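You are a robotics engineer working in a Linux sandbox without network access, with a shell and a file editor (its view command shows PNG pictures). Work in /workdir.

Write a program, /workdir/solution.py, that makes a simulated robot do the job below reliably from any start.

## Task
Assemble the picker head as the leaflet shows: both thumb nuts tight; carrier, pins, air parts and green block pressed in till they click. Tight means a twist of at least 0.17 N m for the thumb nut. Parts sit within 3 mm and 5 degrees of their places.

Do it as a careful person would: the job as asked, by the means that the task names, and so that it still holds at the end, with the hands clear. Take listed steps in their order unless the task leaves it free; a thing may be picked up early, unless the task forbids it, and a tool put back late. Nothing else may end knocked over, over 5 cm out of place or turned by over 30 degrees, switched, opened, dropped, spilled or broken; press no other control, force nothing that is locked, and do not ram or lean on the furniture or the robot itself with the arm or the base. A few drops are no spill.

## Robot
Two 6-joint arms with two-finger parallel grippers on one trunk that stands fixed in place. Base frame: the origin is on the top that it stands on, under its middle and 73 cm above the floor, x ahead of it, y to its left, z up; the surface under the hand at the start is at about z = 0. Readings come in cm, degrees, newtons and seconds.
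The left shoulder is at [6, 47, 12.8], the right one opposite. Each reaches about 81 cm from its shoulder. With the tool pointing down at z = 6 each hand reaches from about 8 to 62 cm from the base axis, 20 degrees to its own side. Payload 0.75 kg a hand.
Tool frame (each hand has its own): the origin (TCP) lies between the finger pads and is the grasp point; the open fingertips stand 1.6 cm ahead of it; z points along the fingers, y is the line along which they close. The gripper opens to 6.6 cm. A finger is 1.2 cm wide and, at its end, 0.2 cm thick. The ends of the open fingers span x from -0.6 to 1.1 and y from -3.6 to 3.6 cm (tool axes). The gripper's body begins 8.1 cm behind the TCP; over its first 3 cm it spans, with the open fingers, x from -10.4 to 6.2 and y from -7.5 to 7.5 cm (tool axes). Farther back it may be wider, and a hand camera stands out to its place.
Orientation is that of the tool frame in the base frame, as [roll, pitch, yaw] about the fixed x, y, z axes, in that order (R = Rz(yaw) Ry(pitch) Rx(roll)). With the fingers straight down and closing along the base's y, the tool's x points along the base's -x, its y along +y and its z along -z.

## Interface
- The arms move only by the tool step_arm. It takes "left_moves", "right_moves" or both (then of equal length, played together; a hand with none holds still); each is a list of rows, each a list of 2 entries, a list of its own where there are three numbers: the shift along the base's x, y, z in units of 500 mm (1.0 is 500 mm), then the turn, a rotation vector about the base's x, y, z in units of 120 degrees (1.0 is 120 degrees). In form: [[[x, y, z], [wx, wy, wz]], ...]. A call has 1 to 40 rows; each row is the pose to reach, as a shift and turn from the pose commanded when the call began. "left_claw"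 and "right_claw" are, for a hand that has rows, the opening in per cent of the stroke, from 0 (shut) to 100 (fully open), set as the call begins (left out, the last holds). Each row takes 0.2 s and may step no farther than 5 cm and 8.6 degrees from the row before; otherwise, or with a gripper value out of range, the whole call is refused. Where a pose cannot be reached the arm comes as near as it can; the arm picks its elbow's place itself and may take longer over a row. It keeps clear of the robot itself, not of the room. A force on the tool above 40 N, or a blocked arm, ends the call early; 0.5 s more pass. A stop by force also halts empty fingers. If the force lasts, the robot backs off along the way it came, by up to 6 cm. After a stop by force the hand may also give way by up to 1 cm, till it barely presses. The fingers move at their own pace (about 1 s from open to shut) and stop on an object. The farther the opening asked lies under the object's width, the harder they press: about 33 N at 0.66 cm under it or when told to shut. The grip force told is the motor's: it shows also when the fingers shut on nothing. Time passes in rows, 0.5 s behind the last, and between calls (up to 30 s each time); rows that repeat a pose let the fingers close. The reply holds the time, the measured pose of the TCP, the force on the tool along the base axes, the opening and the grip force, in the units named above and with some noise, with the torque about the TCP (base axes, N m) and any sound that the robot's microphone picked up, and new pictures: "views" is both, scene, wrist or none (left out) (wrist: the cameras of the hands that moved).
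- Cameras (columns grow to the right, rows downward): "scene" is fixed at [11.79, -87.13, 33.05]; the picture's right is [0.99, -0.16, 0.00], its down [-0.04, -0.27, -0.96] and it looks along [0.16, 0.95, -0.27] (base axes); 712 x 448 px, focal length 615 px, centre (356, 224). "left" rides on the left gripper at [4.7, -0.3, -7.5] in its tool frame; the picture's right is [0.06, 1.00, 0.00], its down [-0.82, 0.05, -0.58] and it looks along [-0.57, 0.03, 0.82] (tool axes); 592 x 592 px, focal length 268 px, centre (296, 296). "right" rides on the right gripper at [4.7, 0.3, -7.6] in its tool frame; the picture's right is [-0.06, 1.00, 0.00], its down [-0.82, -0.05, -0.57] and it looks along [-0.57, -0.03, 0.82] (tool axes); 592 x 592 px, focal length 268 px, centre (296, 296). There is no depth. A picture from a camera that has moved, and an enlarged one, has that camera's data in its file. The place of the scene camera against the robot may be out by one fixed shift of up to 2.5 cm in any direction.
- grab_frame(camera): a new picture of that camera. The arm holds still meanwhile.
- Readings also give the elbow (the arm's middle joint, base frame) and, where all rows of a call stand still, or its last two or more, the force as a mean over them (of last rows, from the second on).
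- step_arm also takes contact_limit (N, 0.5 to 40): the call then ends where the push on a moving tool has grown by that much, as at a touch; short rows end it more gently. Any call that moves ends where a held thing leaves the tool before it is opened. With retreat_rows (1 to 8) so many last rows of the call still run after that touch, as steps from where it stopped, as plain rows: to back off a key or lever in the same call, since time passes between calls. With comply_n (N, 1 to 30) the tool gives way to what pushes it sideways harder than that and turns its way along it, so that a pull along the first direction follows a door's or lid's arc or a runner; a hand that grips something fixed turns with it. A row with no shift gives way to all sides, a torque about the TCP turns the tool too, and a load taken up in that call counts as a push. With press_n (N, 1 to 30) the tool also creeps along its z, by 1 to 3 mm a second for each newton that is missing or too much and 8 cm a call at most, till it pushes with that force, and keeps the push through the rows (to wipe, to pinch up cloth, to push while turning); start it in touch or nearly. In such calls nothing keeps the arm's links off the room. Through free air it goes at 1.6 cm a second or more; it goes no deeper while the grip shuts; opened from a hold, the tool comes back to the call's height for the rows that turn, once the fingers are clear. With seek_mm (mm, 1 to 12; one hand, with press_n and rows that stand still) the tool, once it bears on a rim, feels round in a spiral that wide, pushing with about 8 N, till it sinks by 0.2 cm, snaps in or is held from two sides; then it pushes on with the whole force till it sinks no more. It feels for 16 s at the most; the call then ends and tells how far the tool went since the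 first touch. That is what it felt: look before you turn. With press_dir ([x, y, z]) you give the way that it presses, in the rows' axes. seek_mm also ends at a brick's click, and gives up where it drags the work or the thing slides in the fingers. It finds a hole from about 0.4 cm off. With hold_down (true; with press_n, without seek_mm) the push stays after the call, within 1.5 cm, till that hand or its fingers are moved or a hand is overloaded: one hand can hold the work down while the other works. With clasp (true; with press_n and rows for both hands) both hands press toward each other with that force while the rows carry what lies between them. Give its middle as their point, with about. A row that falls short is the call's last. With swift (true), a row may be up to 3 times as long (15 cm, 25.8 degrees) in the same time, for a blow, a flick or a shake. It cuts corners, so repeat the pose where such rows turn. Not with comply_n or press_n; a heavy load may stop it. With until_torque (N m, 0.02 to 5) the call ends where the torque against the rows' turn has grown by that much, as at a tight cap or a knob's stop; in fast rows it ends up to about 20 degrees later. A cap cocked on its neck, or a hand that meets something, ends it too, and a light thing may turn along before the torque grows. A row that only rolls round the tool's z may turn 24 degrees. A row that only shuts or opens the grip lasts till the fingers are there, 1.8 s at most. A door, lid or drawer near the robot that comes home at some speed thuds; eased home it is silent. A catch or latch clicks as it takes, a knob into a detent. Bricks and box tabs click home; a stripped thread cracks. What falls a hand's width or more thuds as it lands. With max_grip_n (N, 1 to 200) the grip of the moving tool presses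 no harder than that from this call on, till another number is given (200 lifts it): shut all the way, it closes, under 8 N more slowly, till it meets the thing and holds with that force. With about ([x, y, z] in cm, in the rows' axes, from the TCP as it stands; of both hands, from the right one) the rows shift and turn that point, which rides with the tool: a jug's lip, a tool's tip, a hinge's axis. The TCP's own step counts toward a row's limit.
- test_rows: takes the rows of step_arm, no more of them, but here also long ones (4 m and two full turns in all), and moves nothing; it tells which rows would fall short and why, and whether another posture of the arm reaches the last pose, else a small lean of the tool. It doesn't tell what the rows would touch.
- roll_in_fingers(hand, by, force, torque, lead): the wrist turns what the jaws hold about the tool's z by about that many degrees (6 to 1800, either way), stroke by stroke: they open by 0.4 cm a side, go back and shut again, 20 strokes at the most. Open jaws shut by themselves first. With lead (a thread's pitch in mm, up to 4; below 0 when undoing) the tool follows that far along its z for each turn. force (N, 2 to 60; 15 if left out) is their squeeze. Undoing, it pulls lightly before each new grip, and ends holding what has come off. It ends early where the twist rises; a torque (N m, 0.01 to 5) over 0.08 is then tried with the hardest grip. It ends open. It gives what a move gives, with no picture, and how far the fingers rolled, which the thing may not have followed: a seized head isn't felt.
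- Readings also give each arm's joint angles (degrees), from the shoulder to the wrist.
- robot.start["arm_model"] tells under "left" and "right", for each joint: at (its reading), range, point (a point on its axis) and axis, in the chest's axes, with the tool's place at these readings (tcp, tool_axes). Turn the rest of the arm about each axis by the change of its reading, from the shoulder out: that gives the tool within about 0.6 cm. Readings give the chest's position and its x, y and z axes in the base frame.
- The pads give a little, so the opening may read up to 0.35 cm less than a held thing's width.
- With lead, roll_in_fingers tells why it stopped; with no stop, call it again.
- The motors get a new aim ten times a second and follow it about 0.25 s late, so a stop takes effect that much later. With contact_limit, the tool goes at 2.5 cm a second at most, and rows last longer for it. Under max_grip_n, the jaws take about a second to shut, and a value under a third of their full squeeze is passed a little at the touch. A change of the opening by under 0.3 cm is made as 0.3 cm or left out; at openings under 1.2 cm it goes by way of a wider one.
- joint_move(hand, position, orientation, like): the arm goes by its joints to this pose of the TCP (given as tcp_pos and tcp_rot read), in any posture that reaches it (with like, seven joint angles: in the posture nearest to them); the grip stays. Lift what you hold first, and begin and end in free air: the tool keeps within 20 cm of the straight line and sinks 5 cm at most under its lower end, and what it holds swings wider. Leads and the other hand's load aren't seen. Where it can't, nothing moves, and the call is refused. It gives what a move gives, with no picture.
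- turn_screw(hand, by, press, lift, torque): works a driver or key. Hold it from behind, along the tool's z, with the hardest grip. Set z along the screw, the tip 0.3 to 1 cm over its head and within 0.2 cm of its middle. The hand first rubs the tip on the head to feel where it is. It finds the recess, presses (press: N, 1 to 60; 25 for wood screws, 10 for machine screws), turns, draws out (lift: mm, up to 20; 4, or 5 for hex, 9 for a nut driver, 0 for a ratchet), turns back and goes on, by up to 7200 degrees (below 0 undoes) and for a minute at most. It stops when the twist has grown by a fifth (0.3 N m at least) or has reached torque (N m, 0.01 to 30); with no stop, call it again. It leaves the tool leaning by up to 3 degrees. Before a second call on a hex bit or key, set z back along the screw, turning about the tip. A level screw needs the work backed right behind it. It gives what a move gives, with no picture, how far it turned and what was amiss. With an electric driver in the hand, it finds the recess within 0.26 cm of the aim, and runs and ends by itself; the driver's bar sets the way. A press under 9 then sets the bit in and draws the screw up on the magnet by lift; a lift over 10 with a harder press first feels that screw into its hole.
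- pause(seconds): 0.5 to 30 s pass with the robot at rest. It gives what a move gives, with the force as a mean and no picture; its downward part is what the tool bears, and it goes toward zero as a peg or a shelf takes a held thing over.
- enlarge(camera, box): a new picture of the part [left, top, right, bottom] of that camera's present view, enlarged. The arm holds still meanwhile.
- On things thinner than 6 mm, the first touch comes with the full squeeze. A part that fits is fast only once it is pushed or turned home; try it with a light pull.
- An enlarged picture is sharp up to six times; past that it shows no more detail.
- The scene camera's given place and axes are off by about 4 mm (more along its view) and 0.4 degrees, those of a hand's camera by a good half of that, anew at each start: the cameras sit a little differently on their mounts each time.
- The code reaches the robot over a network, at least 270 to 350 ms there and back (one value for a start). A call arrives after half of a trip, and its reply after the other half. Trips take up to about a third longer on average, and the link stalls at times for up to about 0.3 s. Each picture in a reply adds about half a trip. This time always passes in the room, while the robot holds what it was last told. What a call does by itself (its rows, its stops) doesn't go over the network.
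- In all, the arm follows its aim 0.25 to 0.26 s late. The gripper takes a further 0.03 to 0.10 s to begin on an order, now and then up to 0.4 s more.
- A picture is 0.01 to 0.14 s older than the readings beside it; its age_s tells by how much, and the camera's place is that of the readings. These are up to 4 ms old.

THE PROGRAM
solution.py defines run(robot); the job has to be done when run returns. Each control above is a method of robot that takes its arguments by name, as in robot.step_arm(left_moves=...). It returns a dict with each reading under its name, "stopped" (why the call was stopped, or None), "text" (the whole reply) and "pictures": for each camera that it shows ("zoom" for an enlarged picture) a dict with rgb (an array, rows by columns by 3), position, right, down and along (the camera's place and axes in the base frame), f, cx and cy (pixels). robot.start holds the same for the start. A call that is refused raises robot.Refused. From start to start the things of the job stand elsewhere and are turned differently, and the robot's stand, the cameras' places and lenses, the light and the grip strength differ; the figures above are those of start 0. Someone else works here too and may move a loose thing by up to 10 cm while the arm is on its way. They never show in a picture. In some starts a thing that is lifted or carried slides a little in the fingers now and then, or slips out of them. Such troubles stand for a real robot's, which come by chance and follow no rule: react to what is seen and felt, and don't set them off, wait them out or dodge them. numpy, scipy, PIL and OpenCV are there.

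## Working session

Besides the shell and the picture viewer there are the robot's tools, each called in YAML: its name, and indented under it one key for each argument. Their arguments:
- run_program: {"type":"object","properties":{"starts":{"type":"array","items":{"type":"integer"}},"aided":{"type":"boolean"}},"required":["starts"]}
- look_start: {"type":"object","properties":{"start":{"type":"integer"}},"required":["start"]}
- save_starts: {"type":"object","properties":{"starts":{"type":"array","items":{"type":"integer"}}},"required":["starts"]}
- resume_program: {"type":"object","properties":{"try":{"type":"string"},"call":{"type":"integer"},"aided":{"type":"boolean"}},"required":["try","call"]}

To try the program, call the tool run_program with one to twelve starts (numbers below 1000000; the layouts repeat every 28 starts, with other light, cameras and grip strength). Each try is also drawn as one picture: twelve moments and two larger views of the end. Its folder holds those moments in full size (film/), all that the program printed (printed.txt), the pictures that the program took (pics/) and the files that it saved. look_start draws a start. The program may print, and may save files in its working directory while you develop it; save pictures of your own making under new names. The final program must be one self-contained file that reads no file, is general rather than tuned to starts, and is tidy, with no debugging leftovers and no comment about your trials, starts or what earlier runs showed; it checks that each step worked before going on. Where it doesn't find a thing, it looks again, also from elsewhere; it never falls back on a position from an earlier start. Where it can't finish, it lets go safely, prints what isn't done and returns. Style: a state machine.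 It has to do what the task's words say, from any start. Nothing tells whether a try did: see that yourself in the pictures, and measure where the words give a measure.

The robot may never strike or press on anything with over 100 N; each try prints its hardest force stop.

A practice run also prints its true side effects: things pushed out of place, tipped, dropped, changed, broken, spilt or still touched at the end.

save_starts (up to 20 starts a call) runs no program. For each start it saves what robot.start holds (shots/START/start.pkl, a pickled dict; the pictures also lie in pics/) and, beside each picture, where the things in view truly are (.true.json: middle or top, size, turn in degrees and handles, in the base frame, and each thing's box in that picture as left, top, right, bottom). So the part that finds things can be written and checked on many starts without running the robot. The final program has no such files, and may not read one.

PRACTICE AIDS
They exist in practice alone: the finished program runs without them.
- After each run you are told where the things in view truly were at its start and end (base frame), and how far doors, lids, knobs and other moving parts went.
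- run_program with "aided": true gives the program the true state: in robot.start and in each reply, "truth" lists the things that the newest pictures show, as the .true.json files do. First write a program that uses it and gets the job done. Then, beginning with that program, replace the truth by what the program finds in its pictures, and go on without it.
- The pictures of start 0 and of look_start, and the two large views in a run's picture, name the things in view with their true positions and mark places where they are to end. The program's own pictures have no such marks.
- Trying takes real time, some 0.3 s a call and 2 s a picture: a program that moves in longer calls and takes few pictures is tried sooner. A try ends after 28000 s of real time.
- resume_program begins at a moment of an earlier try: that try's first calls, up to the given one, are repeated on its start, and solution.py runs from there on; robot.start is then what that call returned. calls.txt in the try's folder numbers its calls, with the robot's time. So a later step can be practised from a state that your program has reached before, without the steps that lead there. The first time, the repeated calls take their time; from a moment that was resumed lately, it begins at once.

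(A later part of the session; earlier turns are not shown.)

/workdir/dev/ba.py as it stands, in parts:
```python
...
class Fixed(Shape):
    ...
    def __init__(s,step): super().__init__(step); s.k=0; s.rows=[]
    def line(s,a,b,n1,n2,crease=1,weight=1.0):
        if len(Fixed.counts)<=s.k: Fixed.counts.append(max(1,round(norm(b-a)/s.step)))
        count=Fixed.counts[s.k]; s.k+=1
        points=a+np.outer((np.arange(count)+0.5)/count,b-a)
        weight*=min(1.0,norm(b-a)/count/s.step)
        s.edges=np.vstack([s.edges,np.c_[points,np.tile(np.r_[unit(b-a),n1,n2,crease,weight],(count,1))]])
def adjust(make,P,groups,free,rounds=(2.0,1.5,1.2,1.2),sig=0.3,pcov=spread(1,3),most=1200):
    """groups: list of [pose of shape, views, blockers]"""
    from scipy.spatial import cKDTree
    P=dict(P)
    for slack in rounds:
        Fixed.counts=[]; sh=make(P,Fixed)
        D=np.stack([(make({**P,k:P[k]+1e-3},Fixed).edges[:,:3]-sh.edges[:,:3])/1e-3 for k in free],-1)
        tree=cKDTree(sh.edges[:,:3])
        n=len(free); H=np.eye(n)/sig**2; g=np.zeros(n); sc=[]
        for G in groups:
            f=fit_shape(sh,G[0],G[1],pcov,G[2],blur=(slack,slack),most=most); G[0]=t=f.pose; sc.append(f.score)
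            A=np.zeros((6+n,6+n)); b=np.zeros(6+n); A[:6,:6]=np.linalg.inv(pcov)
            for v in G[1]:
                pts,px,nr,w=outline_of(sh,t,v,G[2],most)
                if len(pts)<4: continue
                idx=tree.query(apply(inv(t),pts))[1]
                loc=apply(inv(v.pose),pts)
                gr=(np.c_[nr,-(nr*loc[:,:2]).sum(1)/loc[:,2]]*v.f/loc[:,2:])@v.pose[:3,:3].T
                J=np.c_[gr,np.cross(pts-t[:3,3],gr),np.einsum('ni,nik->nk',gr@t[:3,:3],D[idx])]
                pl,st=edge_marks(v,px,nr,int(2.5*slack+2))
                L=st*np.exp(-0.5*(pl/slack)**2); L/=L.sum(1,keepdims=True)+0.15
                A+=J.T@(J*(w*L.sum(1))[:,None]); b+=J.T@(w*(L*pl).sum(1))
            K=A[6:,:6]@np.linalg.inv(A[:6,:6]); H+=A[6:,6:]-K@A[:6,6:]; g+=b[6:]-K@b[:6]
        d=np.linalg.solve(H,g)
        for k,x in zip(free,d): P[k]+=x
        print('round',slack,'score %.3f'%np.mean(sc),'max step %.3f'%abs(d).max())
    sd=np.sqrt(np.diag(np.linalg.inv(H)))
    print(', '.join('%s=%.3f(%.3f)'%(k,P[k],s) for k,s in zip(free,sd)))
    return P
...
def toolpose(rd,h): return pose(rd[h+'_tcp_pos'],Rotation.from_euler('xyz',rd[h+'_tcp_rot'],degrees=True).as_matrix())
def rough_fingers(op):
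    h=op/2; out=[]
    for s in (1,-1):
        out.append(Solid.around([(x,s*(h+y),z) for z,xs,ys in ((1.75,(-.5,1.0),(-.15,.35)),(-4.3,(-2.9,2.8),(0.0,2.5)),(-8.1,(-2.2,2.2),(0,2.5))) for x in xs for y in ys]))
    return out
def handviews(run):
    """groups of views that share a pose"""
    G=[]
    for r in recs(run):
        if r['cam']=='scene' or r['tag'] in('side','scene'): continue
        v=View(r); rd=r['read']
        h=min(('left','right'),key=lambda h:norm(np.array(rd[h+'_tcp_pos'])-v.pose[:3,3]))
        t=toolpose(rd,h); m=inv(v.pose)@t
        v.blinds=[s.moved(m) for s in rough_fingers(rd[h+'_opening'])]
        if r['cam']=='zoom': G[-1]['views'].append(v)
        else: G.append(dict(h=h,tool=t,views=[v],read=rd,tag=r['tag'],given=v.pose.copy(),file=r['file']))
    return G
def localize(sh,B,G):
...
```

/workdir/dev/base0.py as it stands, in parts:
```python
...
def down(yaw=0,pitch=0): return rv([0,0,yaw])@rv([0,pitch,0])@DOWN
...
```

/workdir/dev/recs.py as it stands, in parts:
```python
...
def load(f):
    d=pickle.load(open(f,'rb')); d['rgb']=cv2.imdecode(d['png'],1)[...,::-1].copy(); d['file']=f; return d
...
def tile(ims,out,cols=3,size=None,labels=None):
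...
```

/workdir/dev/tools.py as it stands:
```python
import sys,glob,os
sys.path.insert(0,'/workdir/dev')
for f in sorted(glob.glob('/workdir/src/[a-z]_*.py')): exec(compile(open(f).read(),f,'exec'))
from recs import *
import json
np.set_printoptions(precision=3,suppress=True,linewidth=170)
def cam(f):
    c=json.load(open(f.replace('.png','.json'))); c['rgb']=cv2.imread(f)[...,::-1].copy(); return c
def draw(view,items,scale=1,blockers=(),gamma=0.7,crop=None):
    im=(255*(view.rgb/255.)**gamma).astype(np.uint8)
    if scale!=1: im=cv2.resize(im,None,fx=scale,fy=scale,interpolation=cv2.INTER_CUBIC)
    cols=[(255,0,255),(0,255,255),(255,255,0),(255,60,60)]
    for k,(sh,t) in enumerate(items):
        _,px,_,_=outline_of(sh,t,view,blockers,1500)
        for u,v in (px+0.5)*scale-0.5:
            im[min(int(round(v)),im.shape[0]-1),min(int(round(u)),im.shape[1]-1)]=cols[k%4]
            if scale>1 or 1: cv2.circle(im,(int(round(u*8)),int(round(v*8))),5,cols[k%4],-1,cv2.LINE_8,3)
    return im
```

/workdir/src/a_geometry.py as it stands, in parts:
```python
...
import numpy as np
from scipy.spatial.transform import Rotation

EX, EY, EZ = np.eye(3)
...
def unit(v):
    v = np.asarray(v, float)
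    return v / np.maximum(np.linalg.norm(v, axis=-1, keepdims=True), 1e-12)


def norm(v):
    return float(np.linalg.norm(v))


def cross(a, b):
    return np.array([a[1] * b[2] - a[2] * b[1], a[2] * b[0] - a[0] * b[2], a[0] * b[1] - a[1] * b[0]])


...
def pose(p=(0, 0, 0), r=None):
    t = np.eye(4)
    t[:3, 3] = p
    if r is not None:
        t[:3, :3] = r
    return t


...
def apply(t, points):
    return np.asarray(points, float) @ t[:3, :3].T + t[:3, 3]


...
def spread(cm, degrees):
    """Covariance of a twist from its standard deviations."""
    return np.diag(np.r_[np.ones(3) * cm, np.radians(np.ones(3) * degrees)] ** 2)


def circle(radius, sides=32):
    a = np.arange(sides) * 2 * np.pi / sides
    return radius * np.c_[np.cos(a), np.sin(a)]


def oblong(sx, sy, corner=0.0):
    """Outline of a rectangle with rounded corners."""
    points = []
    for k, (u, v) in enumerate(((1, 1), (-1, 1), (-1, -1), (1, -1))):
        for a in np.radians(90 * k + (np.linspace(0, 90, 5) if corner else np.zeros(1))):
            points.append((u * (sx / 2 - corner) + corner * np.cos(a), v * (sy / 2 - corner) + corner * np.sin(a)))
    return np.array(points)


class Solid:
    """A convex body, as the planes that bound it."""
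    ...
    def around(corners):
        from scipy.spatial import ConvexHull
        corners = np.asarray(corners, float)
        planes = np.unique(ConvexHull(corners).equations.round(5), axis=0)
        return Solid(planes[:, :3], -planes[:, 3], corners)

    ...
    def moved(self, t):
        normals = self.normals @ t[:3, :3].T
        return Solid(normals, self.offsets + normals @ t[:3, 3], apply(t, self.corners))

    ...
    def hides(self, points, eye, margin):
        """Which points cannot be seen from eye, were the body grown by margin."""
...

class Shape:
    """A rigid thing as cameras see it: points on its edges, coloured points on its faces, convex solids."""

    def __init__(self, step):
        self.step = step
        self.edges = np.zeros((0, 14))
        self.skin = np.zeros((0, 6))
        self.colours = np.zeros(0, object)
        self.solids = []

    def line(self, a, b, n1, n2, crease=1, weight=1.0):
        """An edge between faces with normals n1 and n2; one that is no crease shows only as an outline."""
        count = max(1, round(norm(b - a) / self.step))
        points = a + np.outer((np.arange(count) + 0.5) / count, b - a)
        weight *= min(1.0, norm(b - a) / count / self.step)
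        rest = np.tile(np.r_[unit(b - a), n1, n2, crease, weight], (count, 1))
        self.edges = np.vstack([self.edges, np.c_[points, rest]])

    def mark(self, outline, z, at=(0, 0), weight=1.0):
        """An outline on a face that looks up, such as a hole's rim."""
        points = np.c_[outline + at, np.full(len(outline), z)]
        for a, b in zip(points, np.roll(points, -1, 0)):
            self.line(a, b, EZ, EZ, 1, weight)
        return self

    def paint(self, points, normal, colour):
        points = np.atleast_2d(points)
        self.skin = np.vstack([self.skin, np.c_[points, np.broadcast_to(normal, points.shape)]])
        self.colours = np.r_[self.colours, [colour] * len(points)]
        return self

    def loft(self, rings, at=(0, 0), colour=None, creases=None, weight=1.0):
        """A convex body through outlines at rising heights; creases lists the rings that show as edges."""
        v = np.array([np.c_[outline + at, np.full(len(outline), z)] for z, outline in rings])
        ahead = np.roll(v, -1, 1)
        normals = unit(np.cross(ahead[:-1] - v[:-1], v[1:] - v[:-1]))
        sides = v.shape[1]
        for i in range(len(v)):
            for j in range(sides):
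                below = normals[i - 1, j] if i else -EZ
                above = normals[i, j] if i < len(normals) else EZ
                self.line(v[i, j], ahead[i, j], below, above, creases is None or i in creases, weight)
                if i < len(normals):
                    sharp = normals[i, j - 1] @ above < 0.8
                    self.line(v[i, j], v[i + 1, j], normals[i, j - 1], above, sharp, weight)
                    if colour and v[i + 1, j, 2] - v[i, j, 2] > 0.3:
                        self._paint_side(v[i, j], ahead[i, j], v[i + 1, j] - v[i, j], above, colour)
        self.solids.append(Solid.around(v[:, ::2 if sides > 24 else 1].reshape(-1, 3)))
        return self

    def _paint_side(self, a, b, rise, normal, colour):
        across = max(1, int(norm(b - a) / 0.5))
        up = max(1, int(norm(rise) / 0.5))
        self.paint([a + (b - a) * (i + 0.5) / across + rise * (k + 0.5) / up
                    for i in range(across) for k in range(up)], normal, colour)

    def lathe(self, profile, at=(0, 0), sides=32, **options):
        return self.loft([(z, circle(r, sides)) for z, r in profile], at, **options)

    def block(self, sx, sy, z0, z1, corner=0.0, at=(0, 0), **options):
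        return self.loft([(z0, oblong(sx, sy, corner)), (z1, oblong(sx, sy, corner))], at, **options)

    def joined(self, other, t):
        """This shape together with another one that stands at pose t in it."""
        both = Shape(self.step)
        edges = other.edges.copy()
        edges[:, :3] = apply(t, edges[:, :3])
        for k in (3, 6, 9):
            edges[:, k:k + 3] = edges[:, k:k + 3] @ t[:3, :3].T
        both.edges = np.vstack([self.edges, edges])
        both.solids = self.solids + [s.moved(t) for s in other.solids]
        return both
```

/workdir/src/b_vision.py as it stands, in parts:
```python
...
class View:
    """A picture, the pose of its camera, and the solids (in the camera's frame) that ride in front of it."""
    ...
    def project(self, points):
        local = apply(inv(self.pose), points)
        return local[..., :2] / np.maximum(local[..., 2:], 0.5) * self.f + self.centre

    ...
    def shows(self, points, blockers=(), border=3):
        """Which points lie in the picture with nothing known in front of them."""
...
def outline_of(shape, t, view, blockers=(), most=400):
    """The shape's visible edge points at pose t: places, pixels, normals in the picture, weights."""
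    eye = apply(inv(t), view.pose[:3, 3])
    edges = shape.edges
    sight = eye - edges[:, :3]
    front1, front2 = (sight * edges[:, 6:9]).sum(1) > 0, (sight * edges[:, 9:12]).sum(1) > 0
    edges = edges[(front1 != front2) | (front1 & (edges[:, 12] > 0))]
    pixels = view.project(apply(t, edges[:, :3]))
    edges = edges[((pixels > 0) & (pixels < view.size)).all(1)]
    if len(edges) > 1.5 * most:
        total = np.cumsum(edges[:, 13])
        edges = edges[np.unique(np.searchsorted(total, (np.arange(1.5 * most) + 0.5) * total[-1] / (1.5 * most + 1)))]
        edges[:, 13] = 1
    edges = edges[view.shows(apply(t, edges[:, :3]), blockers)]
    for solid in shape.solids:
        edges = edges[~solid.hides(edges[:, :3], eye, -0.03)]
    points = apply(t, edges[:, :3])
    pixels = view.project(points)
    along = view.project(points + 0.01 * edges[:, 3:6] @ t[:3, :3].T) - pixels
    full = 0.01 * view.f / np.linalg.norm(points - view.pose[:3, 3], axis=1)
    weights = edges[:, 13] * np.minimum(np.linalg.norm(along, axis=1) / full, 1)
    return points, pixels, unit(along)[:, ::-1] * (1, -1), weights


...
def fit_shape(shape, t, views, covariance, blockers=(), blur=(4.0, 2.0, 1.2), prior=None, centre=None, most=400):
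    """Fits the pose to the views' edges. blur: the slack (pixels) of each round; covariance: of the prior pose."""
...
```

```bash
cd /workdir; python - <<'E'
s=open('src/a_geometry.py').read()
i=s.index('class Shape:')
s=s[:i]+'''class Shape:
    """A rigid thing as cameras see it: points on its edges, coloured points on its faces, convex solids.

    A row of edges holds: place, direction, the normals of both faces, crease, weight, depth below the surface.
    """

    def __init__(self, step):
        self.step = step
        self.edges = np.zeros((0, 15))
        self.skin = np.zeros((0, 7))
        self.solids = []

    def line(self, a, b, n1, n2, crease=1, weight=1.0, sunk=0.0):
        """An edge between faces with normals n1 and n2; one that is no crease shows only as an outline."""
        count = self.pieces(norm(b - a))
        points = a + np.outer((np.arange(count) + 0.5) / count, b - a)
        weight *= min(1.0, norm(b - a) / count / self.step)
        rest = np.tile(np.r_[unit(b - a), n1, n2, crease, weight, sunk], (count, 1))
        self.edges = np.vstack([self.edges, np.c_[points, rest]])

    def pieces(self, length):
        return max(1, round(length / self.step))

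    def mark(self, outline, z, at=(0, 0), up=1, weight=1.0):
        """An outline drawn on a level face that looks up or (up=-1) down."""
        points = np.c_[outline + at, np.full(len(outline), z)]
        for a, b in zip(points, np.roll(points, -1, 0)):
            self.line(a, b, up * EZ, up * EZ, 1, weight)
        return self

    def hole(self, outline, mouth, z, chamfer, at=(0, 0), up=1, weight=1.0):
        """A hole in a level face, with a chamfer from the outline mouth down to its own outline."""
        self.mark(mouth, z, at, up, 0.5 * weight)
        points = np.c_[outline + at, np.full(len(outline), z - up * chamfer)]
        for a, b in zip(points, np.roll(points, -1, 0)):
            wall = cross(EZ, unit(b - a))
            self.line(a, b, unit(wall + up * EZ), wall, 1, 0.5 * weight, up * chamfer)
        return self

    def bore(self, radius, z, chamfer, **options):
        return self.hole(circle(radius, 24), circle(radius + chamfer, 24), z, chamfer, **options)

    def paint(self, points, normal, colour):
        points = np.atleast_2d(points)
        normals = np.broadcast_to(normal, points.shape)
        self.skin = np.vstack([self.skin, np.c_[points, normals, np.full(len(points), colour)]])
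        return self

    def cap(self, outline, z, shares, colour, up=1):
        """Colours a level face, at the given shares of its outline."""
        for share in shares:
            self.paint(np.c_[outline * share, np.full(len(outline), z)], up * EZ, colour)
        return self

    def loft(self, rings, at=(0, 0), colour=None, creases=None, weight=1.0):
        """A convex body through outlines at rising heights; creases lists the rings that show as edges."""
        v = np.array([np.c_[outline + at, np.full(len(outline), z)] for z, outline in rings])
        ahead = np.roll(v, -1, 1)
        normals = unit(np.cross(ahead[:-1] - v[:-1], v[1:] - v[:-1]))
        sides = v.shape[1]
        for i in range(len(v)):
            for j in range(sides):
                below = normals[i - 1, j] if i else -EZ
                above = normals[i, j] if i < len(normals) else EZ
                self.line(v[i, j], ahead[i, j], below, above, creases is None or i in creases, weight)
                if i < len(normals):
                    sharp = normals[i, j - 1] @ above < 0.8
                    self.line(v[i, j], v[i + 1, j], normals[i, j - 1], above, sharp, weight)
                    if colour is not None and v[i + 1, j, 2] - v[i, j, 2] > 0.3:
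                        self._paint_side(v[i, j], ahead[i, j], v[i + 1, j] - v[i, j], above, colour)
        self.solids.append(Solid.around(v[:, ::2 if sides > 24 else 1].reshape(-1, 3)))
        return self

    def _paint_side(self, a, b, rise, normal, colour):
        spacing = 4 * self.step
        across, up = max(1, int(norm(b - a) / spacing)), max(1, int(norm(rise) / spacing))
        self.paint([a + (b - a) * (i + 0.5) / across + rise * (k + 0.5) / up
                    for i in range(across) for k in range(up)], normal, colour)

    def lathe(self, profile, at=(0, 0), sides=32, **options):
        return self.loft([(z, circle(r, sides)) for z, r in profile], at, **options)

    def block(self, sx, sy, z0, z1, corner, chamfers=(0, 0), at=(0, 0), **options):
        """A box with rounded upright edges, chamfered below and above."""
        low, high = chamfers
        rings = [(z0 + low, 0), (z1 - high, 0)]
        rings = [(z0, low)] * (low > 0) + rings + [(z1, high)] * (high > 0)
        outlines = [(z, oblong(sx - 2 * cut, sy - 2 * cut, max(corner - cut, 0.04))) for z, cut in rings]
        return self.loft(outlines, at, **options)

    def centred(self):
        """Moves the origin from the foot up to half the height."""
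        half = max(s.corners[:, 2].max() for s in self.solids) / 2
        self.edges[:, 2] -= half
        self.skin[:, 2] -= half
        self.solids = [s.moved(pose((0, 0, -half))) for s in self.solids]
        return self
'''
s=s.replace("        from scipy.spatial import ConvexHull\n","").replace("from scipy.spatial.transform","from scipy.spatial import ConvexHull\nfrom scipy.spatial.transform")
s=s.replace('''def oblong(sx, sy, corner=0.0):''','''def oblong(sx, sy, corner):''').replace("np.radians(90 * k + (np.linspace(0, 90, 5) if corner else np.zeros(1)))","np.radians(90 * k + np.linspace(0, 90, 5))")
open('src/a_geometry.py','w').write(s)
s=open('src/b_vision.py').read()
s=s.replace("edges = edges[~solid.hides(edges[:, :3], eye, -0.03)]","edges = edges[~solid.hides(edges[:, :3] + np.outer(edges[:, 14], EZ), eye, -0.03)]")
open('src/b_vision.py','w').write(s)
s=open('dev/ba.py').read()
a=s.index("    def line(s");b=s.index("def adjust")
s=s[:a]+'''    def pieces(s,length):
        if len(Fixed.counts)<=s.k: Fixed.counts.append(max(1,round(length/s.step)))
        s.k+=1; return Fixed.counts[s.k-1]
    def paint(s,*a): return s
'''+s[b:]
a=s.index("def rough_fingers");b=s.index("def handviews")
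s=s[:a]+s[b:]
s=s.replace("for s in rough_fingers(rd[h+'_opening'])]","for s in finger_solids(rd[h+'_opening']+0.2)]")
open('dev/ba.py','w').write(s)
E
cat > src/c_models.py <<'E'

def finger_solids(opening):
    solids = []
    for side in (1, -1):
        wedge = [(x, y, 1.6) for x in (-0.16, 0.82) for y in (-0.02, 0.18)]
        wedge += [(x, y, -4.0) for x in (-2.23, 1.88) for y in (0.56, 2.85)]
        root = [(x, y, z) for x in (-2.5, 2.5) for y in (0.55, 3.3) for z in (-3.5, -8.1)]
        solids += [Solid.around((np.array(c) + (0, opening / 2, 0)) * (1, side, 1)) for c in (wedge, root)]
    return solids
E
cat > dev/geo4.py <<'E'
from ba import *
P0=dict(fx=11.2,fy=20,fz=2.6,fc=0.5,fch=0.08,sy=4.5,sr=0.3,sz=10.2,sc=0.1,rx=-3.6,ry=7.8,ro=1.3,ri=0.9,hr=0.43,hc=0.12,
 prx=2.5,pry=8.25,prsx=3.06,prsy=2.5,prc=.12,ptx=2.5,pty=-8.15,ptsx=2.6,ptsy=1.08,ptc=.12,
 mx=-3.5,my=0.,msx=27,msy=62,gsx=26.,gsy=61.,mc=0.6,mz=0.8,mch=0.1,
 kx=-2,ky=-21.5,ksx=4.0,ksy=13.2,kz=2.2,k1=-16.5,k2=-21.,kr=0.48,k3=-26.,k3x=2.96,k3y=1.27,kch=0.06,
 nx=6.0,ny=-21.5,nsx=2.6,nsy=12.4,nz=2.2,ix=5.3,iy=21.5,ex=-3.1,pr=0.36,pc=0.08,pz=2.4,psx=5.2,psy=11.6,pco=0.3,pch=0.05)
def bench(p,S=Shape):
    s=S(0.25); g=type('o',(),p)
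    s.block(g.fx,g.fy,g.mz,g.fz,g.fc,(0,g.fch))
    for k in (1,-1):
        s.lathe([(g.fz,g.sr),(g.sz-g.sc,g.sr),(g.sz,g.sr-g.sc)],at=(0,k*g.sy),creases=[2],sides=16)
        for r in (g.ro,g.ri): s.mark(circle(r),g.fz,(g.rx,k*g.ry))
        s.bore(g.hr,g.fz,g.hc,at=(g.rx,k*g.ry),weight=2)
    s.hole(oblong(g.prsx,g.prsy,0.05),oblong(g.prsx+2*g.prc,g.prsy+2*g.prc,0.05),g.fz,g.prc,(g.prx,g.pry),weight=2)
    s.hole(oblong(g.ptsx,g.ptsy,0.05),oblong(g.ptsx+2*g.ptc,g.ptsy+2*g.ptc,0.05),g.fz,g.ptc,(g.ptx,g.pty),weight=2)
    s.block(g.msx,g.msy,0,g.mz,g.mc,(0,g.mch),at=(g.mx,g.my)); s.mark(oblong(g.gsx,g.gsy,0.4),g.mz,(g.mx,g.my))
    s.block(g.ksx,g.ksy,g.mz,g.kz,0.25,(0,g.kch),at=(g.kx,g.ky))
    for y in (g.k1,g.k2): s.mark(circle(g.kr),g.kz,(g.kx,y))
    s.mark(oblong(g.k3x,g.k3y,0.05),g.kz,(g.kx,g.k3))
    s.block(g.nsx,g.nsy,g.mz,g.nz,0.25,(0,g.kch),at=(g.nx,g.ny))
    for x in (g.ix,g.ex):
        s.block(g.psx,g.psy,1.6,g.pz,g.pco,(0,g.pch),at=(x,g.iy))
        for k in (1,-1): s.bore(g.pr,g.pz,g.pc,at=(x,g.iy+k*4.5))
    return s
if __name__=='__main__':
    sh=bench(P0); groups=[]; keep={}
    for run,XY in (('runs/007_start13',(42.5,-6)),('runs/007_start2',(37.5,-1)),('runs/007_start1',(32.5,9)),('runs/005_start8',(32.5,9))):
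        B=pose([*XY,0]); G=[g for g in handviews(run) if g['tag']!='small' and len(g['views'])>1]
        for g in G: localize(sh,B,g)
        groups+=[[B,g['views'],()] for g in G if g['score']>0.55]
    D='runs/004_start1/pics/'
    V=[View(cam(D+n+'.png')) for n in ('009_zoom','010_zoom','011_zoom','012_zoom','013_zoom')]
    groups.append([fit_shape(sh,pose([33.2,9.65,0.2]),V,spread(1,1),blur=(8,5,3,2,1.2)).pose,V,()])
    for g in handviews('runs/006_start7'):
        localize(sh,pose([32.5,4,0]),g); groups.append([pose([32.5,4,0]),g['views'],()])
    print(len(groups))
    free=[k for k in P0 if k not in('iy','ny','mz')]
    P=adjust(bench,P0,groups,free,rounds=(2.5,2,1.5,1.5,1.2,1.2,1.0))
    pickle.dump(P,open('dev/benchP3.pkl','wb'))
    sh=bench(P)
    ims=[draw(v,[(sh,groups[-5][0])],gamma=0.6) for v in V[:3]] if 0 else []
    c=[]
    for g in groups:
        for v in g[1]:
            for pt in ((2.5,8.25,2.6),(2.5,-8.15,2.6),(-3.6,7.8,2.6),(0,4.5,10)):
                p=apply(g[0],pt)
                if v.shows(p[None],border=60)[0]: c.append((v.f/norm(p-v.pose[:3,3]),pt,v,g[0],v.project(p)))
    for pt in ((2.5,8.25,2.6),(2.5,-8.15,2.6),(-3.6,7.8,2.6),(0,4.5,10)):
        for s,_,v,t,px in sorted([x for x in c if x[1]==pt],key=lambda x:-x[0])[:2]:
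            k=max(1,round(100/s)); im=draw(v,[(sh,t)],scale=k,gamma=0.6); u,w=(px*k).astype(int)
            im=np.pad(im,((220,220),(220,220),(0,0)))[w:w+440,u:u+440]; ims.append(im)
    tile(ims,'pics/a.png',4)
E
time python dev/geo4.py
```

```text
54
round 2.5 score 0.834 max step 0.116Traceback (most recent call last):
  File "/workdir/dev/geo4.py", line 38, in <module>
    P=adjust(bench,P0,groups,free,rounds=(2.5,2,1.5,1.5,1.2,1.2,1.0))
  File "/workdir/dev/ba.py", line 14, in adjust
    Fixed.counts=[]; sh=make(P,Fixed)
                        ~~~~^^^^^^^^^
  File "/workdir/dev/geo4.py", line 9, in bench
    s.block(g.fx,g.fy,g.mz,g.fz,g.fc,(0,g.fch))
    ~~~~~~~^^^^^^^^^^^^^^^^^^^^^^^^^^^^^^^^^^^^
  File "/workdir/src/a_geometry.py", line 242, in block
    rings = [(z0, low)] * (low > 0) + rings + [(z1, high)] * (high > 0)
                                              ~~~~~~~~~~~~~^~~~~~~~~~~~
TypeError: can't multiply sequence by non-int of type 'numpy.bool'

real	0m39.004s
user	0m33.428s
sys	0m1.591s
```

View /workdir/pics/a.png

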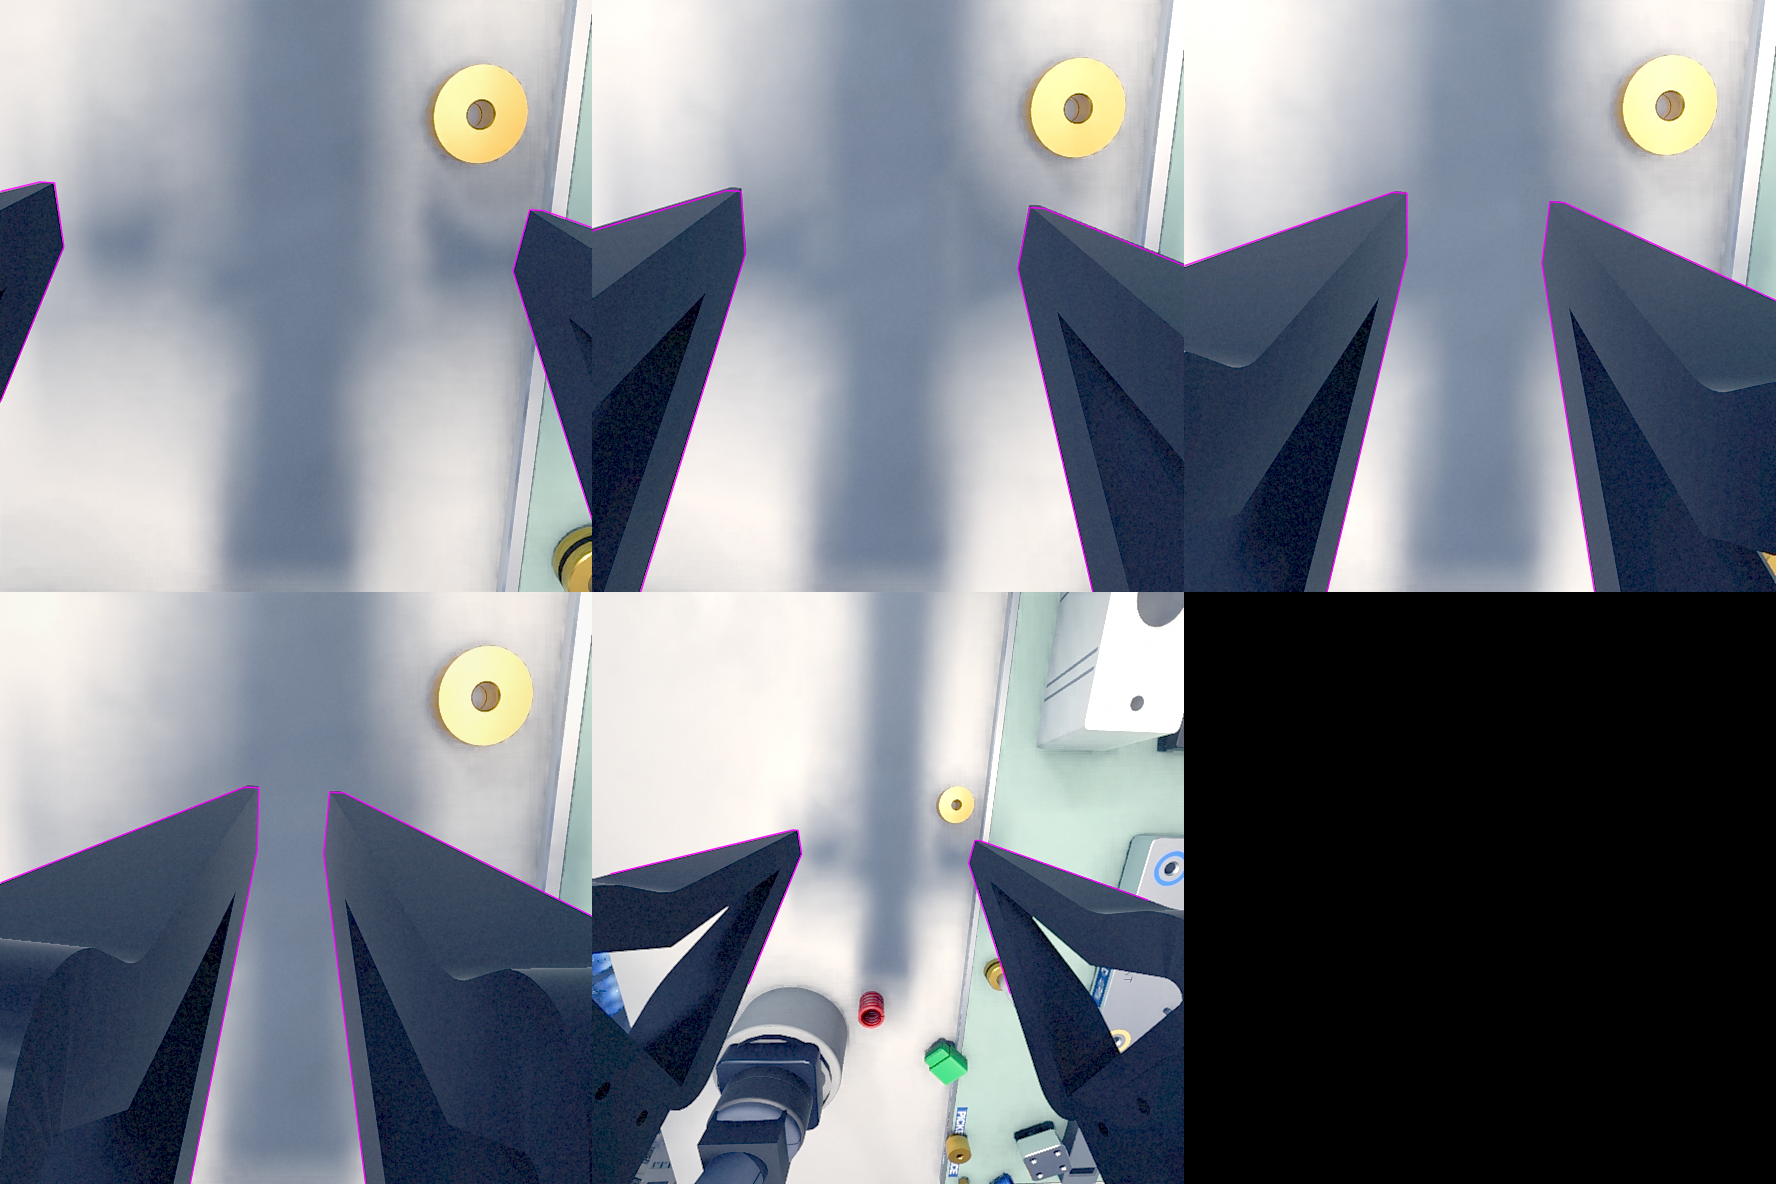

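```bash
cd /workdir; python - <<'E'
s=open('src/a_geometry.py').read()
s=s.replace('''        rings = [(z0 + low, 0), (z1 - high, 0)]
        rings = [(z0, low)] * (low > 0) + rings + [(z1, high)] * (high > 0)
''','''        rings = ([(z0, low)] if low else []) + [(z0 + low, 0), (z1 - high, 0)] + ([(z1, high)] if high else [])
''')
open('src/a_geometry.py','w').write(s)
E
time python dev/geo4.py
```

```text
54
round 2.5 score 0.834 max step 0.116
round 2 score 0.823 max step 0.060
round 1.5 score 0.792 max step 0.042
round 1.5 score 0.794 max step 0.037
round 1.2 score 0.795 max step 0.023
round 1.2 score 0.796 max step 0.017
round 1.0 score 0.796 max step 0.011
fx=11.132(0.002), fy=19.918(0.002), fz=2.547(0.002), fc=0.452(0.007), fch=0.001(0.001), sy=4.508(0.001), sr=0.297(0.001), sz=10.032(0.005), sc=0.093(0.002), rx=-3.592(0.002), ry=7.807(0.001), ro=1.301(0.001), ri=0.917(0.002), hr=0.504(0.002), hc=0.036(0.003), prx=2.495(0.002), pry=8.272(0.002), prsx=3.167(0.003), prsy=2.667(0.003), prc=0.006(0.002), ptx=2.554(0.003), pty=-8.184(0.002), ptsx=2.639(0.006), ptsy=1.113(0.004), ptc=0.066(0.003), mx=-3.528(0.001), my=0.002(0.002), msx=26.752(0.003), msy=61.824(0.004), gsx=25.942(0.003), gsy=60.981(0.004), mc=0.371(0.012), mch=0.006(0.001), kx=-2.000(0.002), ky=-21.484(0.003), ksx=3.990(0.003), ksy=13.133(0.004), kz=2.109(0.003), k1=-16.514(0.005), k2=-21.005(0.006), kr=0.477(0.002), k3=-25.950(0.004), k3x=3.008(0.008), k3y=1.282(0.007), kch=-0.003(0.001), nx=6.005(0.002), nsx=2.595(0.002), nsy=12.383(0.005), nz=2.107(0.003), ix=5.293(0.002), ex=-3.109(0.002), pr=0.374(0.002), pc=0.036(0.003), pz=2.330(0.002), psx=5.178(0.002), psy=11.570(0.002), pco=0.304(0.005), pch=-0.005(0.001)
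real	2m7.339s
user	2m25.136s
sys	0m1.828s
```

View /workdir/pics/a.png

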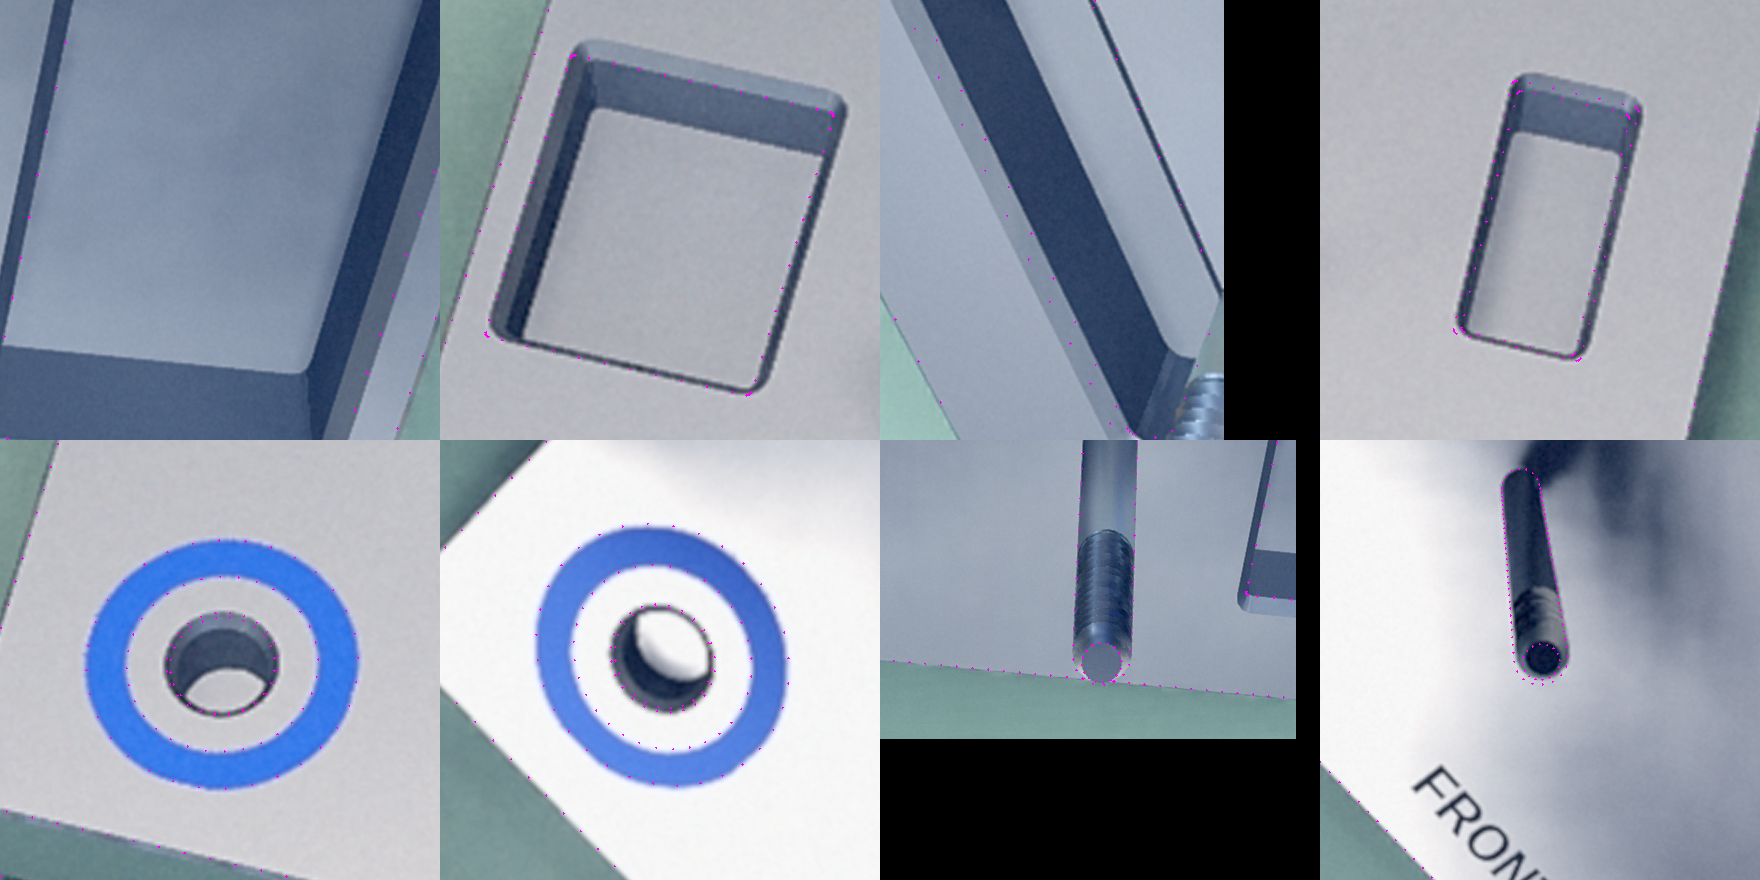

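```bash
cd /workdir; cat > t.py <<'E'
import sys; sys.path.insert(0,'dev')
from geo4 import *
P=pickle.load(open('dev/benchP3.pkl','rb')); sh=bench(P); groups=[]
D='runs/004_start1/pics/'
V=[View(cam(D+n+'.png')) for n in ('009_zoom','010_zoom','011_zoom','012_zoom','013_zoom')]
groups.append([fit_shape(sh,pose([33.2,9.65,0.2]),V,spread(1,1),blur=(8,5,3,2,1.2)).pose,V])
for run,XY in (('runs/007_start13',(42.5,-6)),('runs/007_start2',(37.5,-1)),('runs/007_start1',(32.5,9)),('runs/006_start7',(32.5,4))):
    B=pose([*XY,0]); G=[g for g in handviews(run) if g['tag']!='small' and len(g['views'])>1]
    for g in G:
        localize(sh,B,g)
        if g['score']>0.6: groups.append([fit_shape(sh,B,g['views'],spread(.3,1),blur=(2,1.5,1.2),most=900).pose,g['views']])
ims=[]
for pt in ((2.5,8.2,P['fz']),(2.5,-8.2,P['fz'])):
    c=[]
    for t,vs in groups:
        for v in vs:
            pp=apply(t,np.array(pt)+np.c_[oblong(3.6,3,0.1),np.zeros(20)])
            if v.shows(pp).all(): c.append((v.f/norm(pp[0]-v.pose[:3,3]),v,t))
    for s,v,t in sorted(c,key=lambda x:-x[0])[:4]:
        g=np.mgrid[-220:220,-220:220].transpose(2,1,0)/100.
        W=apply(t,np.dstack([g+pt[:2],np.full((440,440),pt[2])])); px=v.project(W).astype(np.float32)
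        im=cv2.remap((255*(v.rgb/255.)**0.7).astype(np.uint8),px,None,cv2.INTER_CUBIC)
        gr=im.astype(float).mean(2)
        for prof in (gr[200:240].mean(0),gr[:,190:250].mean(1)):
            d=abs(np.gradient(prof)); i=[k for k in range(2,438) if d[k]==d[max(0,k-4):k+5].max() and d[k]>1.0]
            print(pt[:2],round(s),[(round((k-220)/100,2),int(d[k])) for k in i])
        print('  eye',apply(inv(t),v.pose[:3,3])-pt)
        ims.append(im)
tile(ims,'pics/a.png',4)
E
python t.py
```

```text
(2.5, 8.2) 34 [(-1.6, 27), (-1.53, 26), (1.08, 19), (1.59, 11), (1.82, 8)]
(2.5, 8.2) 34 [(-1.39, 28), (-1.28, 26), (1.05, 24), (1.24, 11), (1.42, 24), (1.76, 20)]
  eye [-45.343 -17.319  94.8  ]
(2.5, 8.2) 31 [(-2.04, 1), (-1.89, 2), (-1.8, 2), (-1.71, 1), (-1.61, 1), (-1.44, 10), (-1.27, 1), (-1.17, 1), (0.58, 1), (0.93, 1), (1.63, 3), (1.78, 8), (1.89, 1), (1.95, 1)]
(2.5, 8.2) 31 [(-1.39, 2), (-1.24, 5), (-1.14, 5), (1.03, 1), (1.13, 1), (1.22, 3), (1.4, 11), (1.75, 10), (1.9, 1)]
  eye [ 0.203  0.729 21.164]
(2.5, 8.2) 24 [(-1.58, 16), (-1.51, 16), (1.1, 12), (1.59, 7), (1.82, 6)]
(2.5, 8.2) 24 [(-1.39, 15), (-1.19, 6), (-0.93, 14), (-0.67, 1), (1.32, 18), (1.39, 18), (1.77, 13), (2.06, 1)]
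  eye [-10.896   6.135  23.898]
(2.5, 8.2) 21 [(-1.6, 14), (-1.52, 11), (1.09, 12), (1.19, 1), (1.31, 1), (1.59, 6), (1.82, 6)]
(2.5, 8.2) 21 [(-1.39, 19), (-1.29, 17), (1.05, 16), (1.23, 8), (1.41, 16), (1.76, 11)]
  eye [-45.343 -17.319  94.8  ]
(2.5, -8.2) 34 [(-1.35, 29), (-1.29, 26), (0.91, 19), (1.38, 9), (1.56, 12)]
(2.5, -8.2) 34 [(-2.14, 1), (-2.07, 2), (-1.91, 1), (-1.75, 26), (-0.66, 27), (-0.55, 24), (0.21, 1), (0.35, 2), (0.52, 20), (0.65, 29)]
  eye [-45.343  -0.919  94.8  ]
(2.5, -8.2) 32 [(-1.36, 24), (-1.25, 11), (-1.18, 5), (-1.08, 2), (-1.0, 2), (1.25, 6), (1.41, 7), (1.56, 7)]
(2.5, -8.2) 32 [(-1.75, 9), (-0.66, 11), (-0.48, 13), (-0.07, 21), (0.08, 1), (0.59, 26), (0.65, 26)]
  eye [-1.797  8.375 19.135]
(2.5, -8.2) 27 [(-2.15, 1), (-2.02, 1), (-1.22, 9), (-0.83, 1), (-0.46, 1), (-0.39, 1), (-0.28, 1), (-0.2, 1), (-0.05, 1), (0.02, 2), (0.51, 1), (0.68, 1), (1.15, 4), (1.29, 1), (1.42, 10), (1.58, 12)]
(2.5, -8.2) 27 [(-1.84, 4), (-1.75, 7), (-0.65, 8), (-0.28, 1), (0.01, 2), (0.13, 1), (0.48, 2), (0.66, 8)]
  eye [ -4.82  -10.09   20.774]
(2.5, -8.2) 25 [(-1.35, 14), (-1.3, 14), (0.62, 17), (1.34, 15), (1.58, 1)]
(2.5, -8.2) 25 [(-2.08, 2), (-1.97, 2), (-1.87, 3), (-1.77, 12), (-0.67, 10), (-0.56, 7), (0.2, 1), (0.37, 21), (0.51, 12), (0.65, 24)]
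  eye [-14.666  -2.807  20.178]
```

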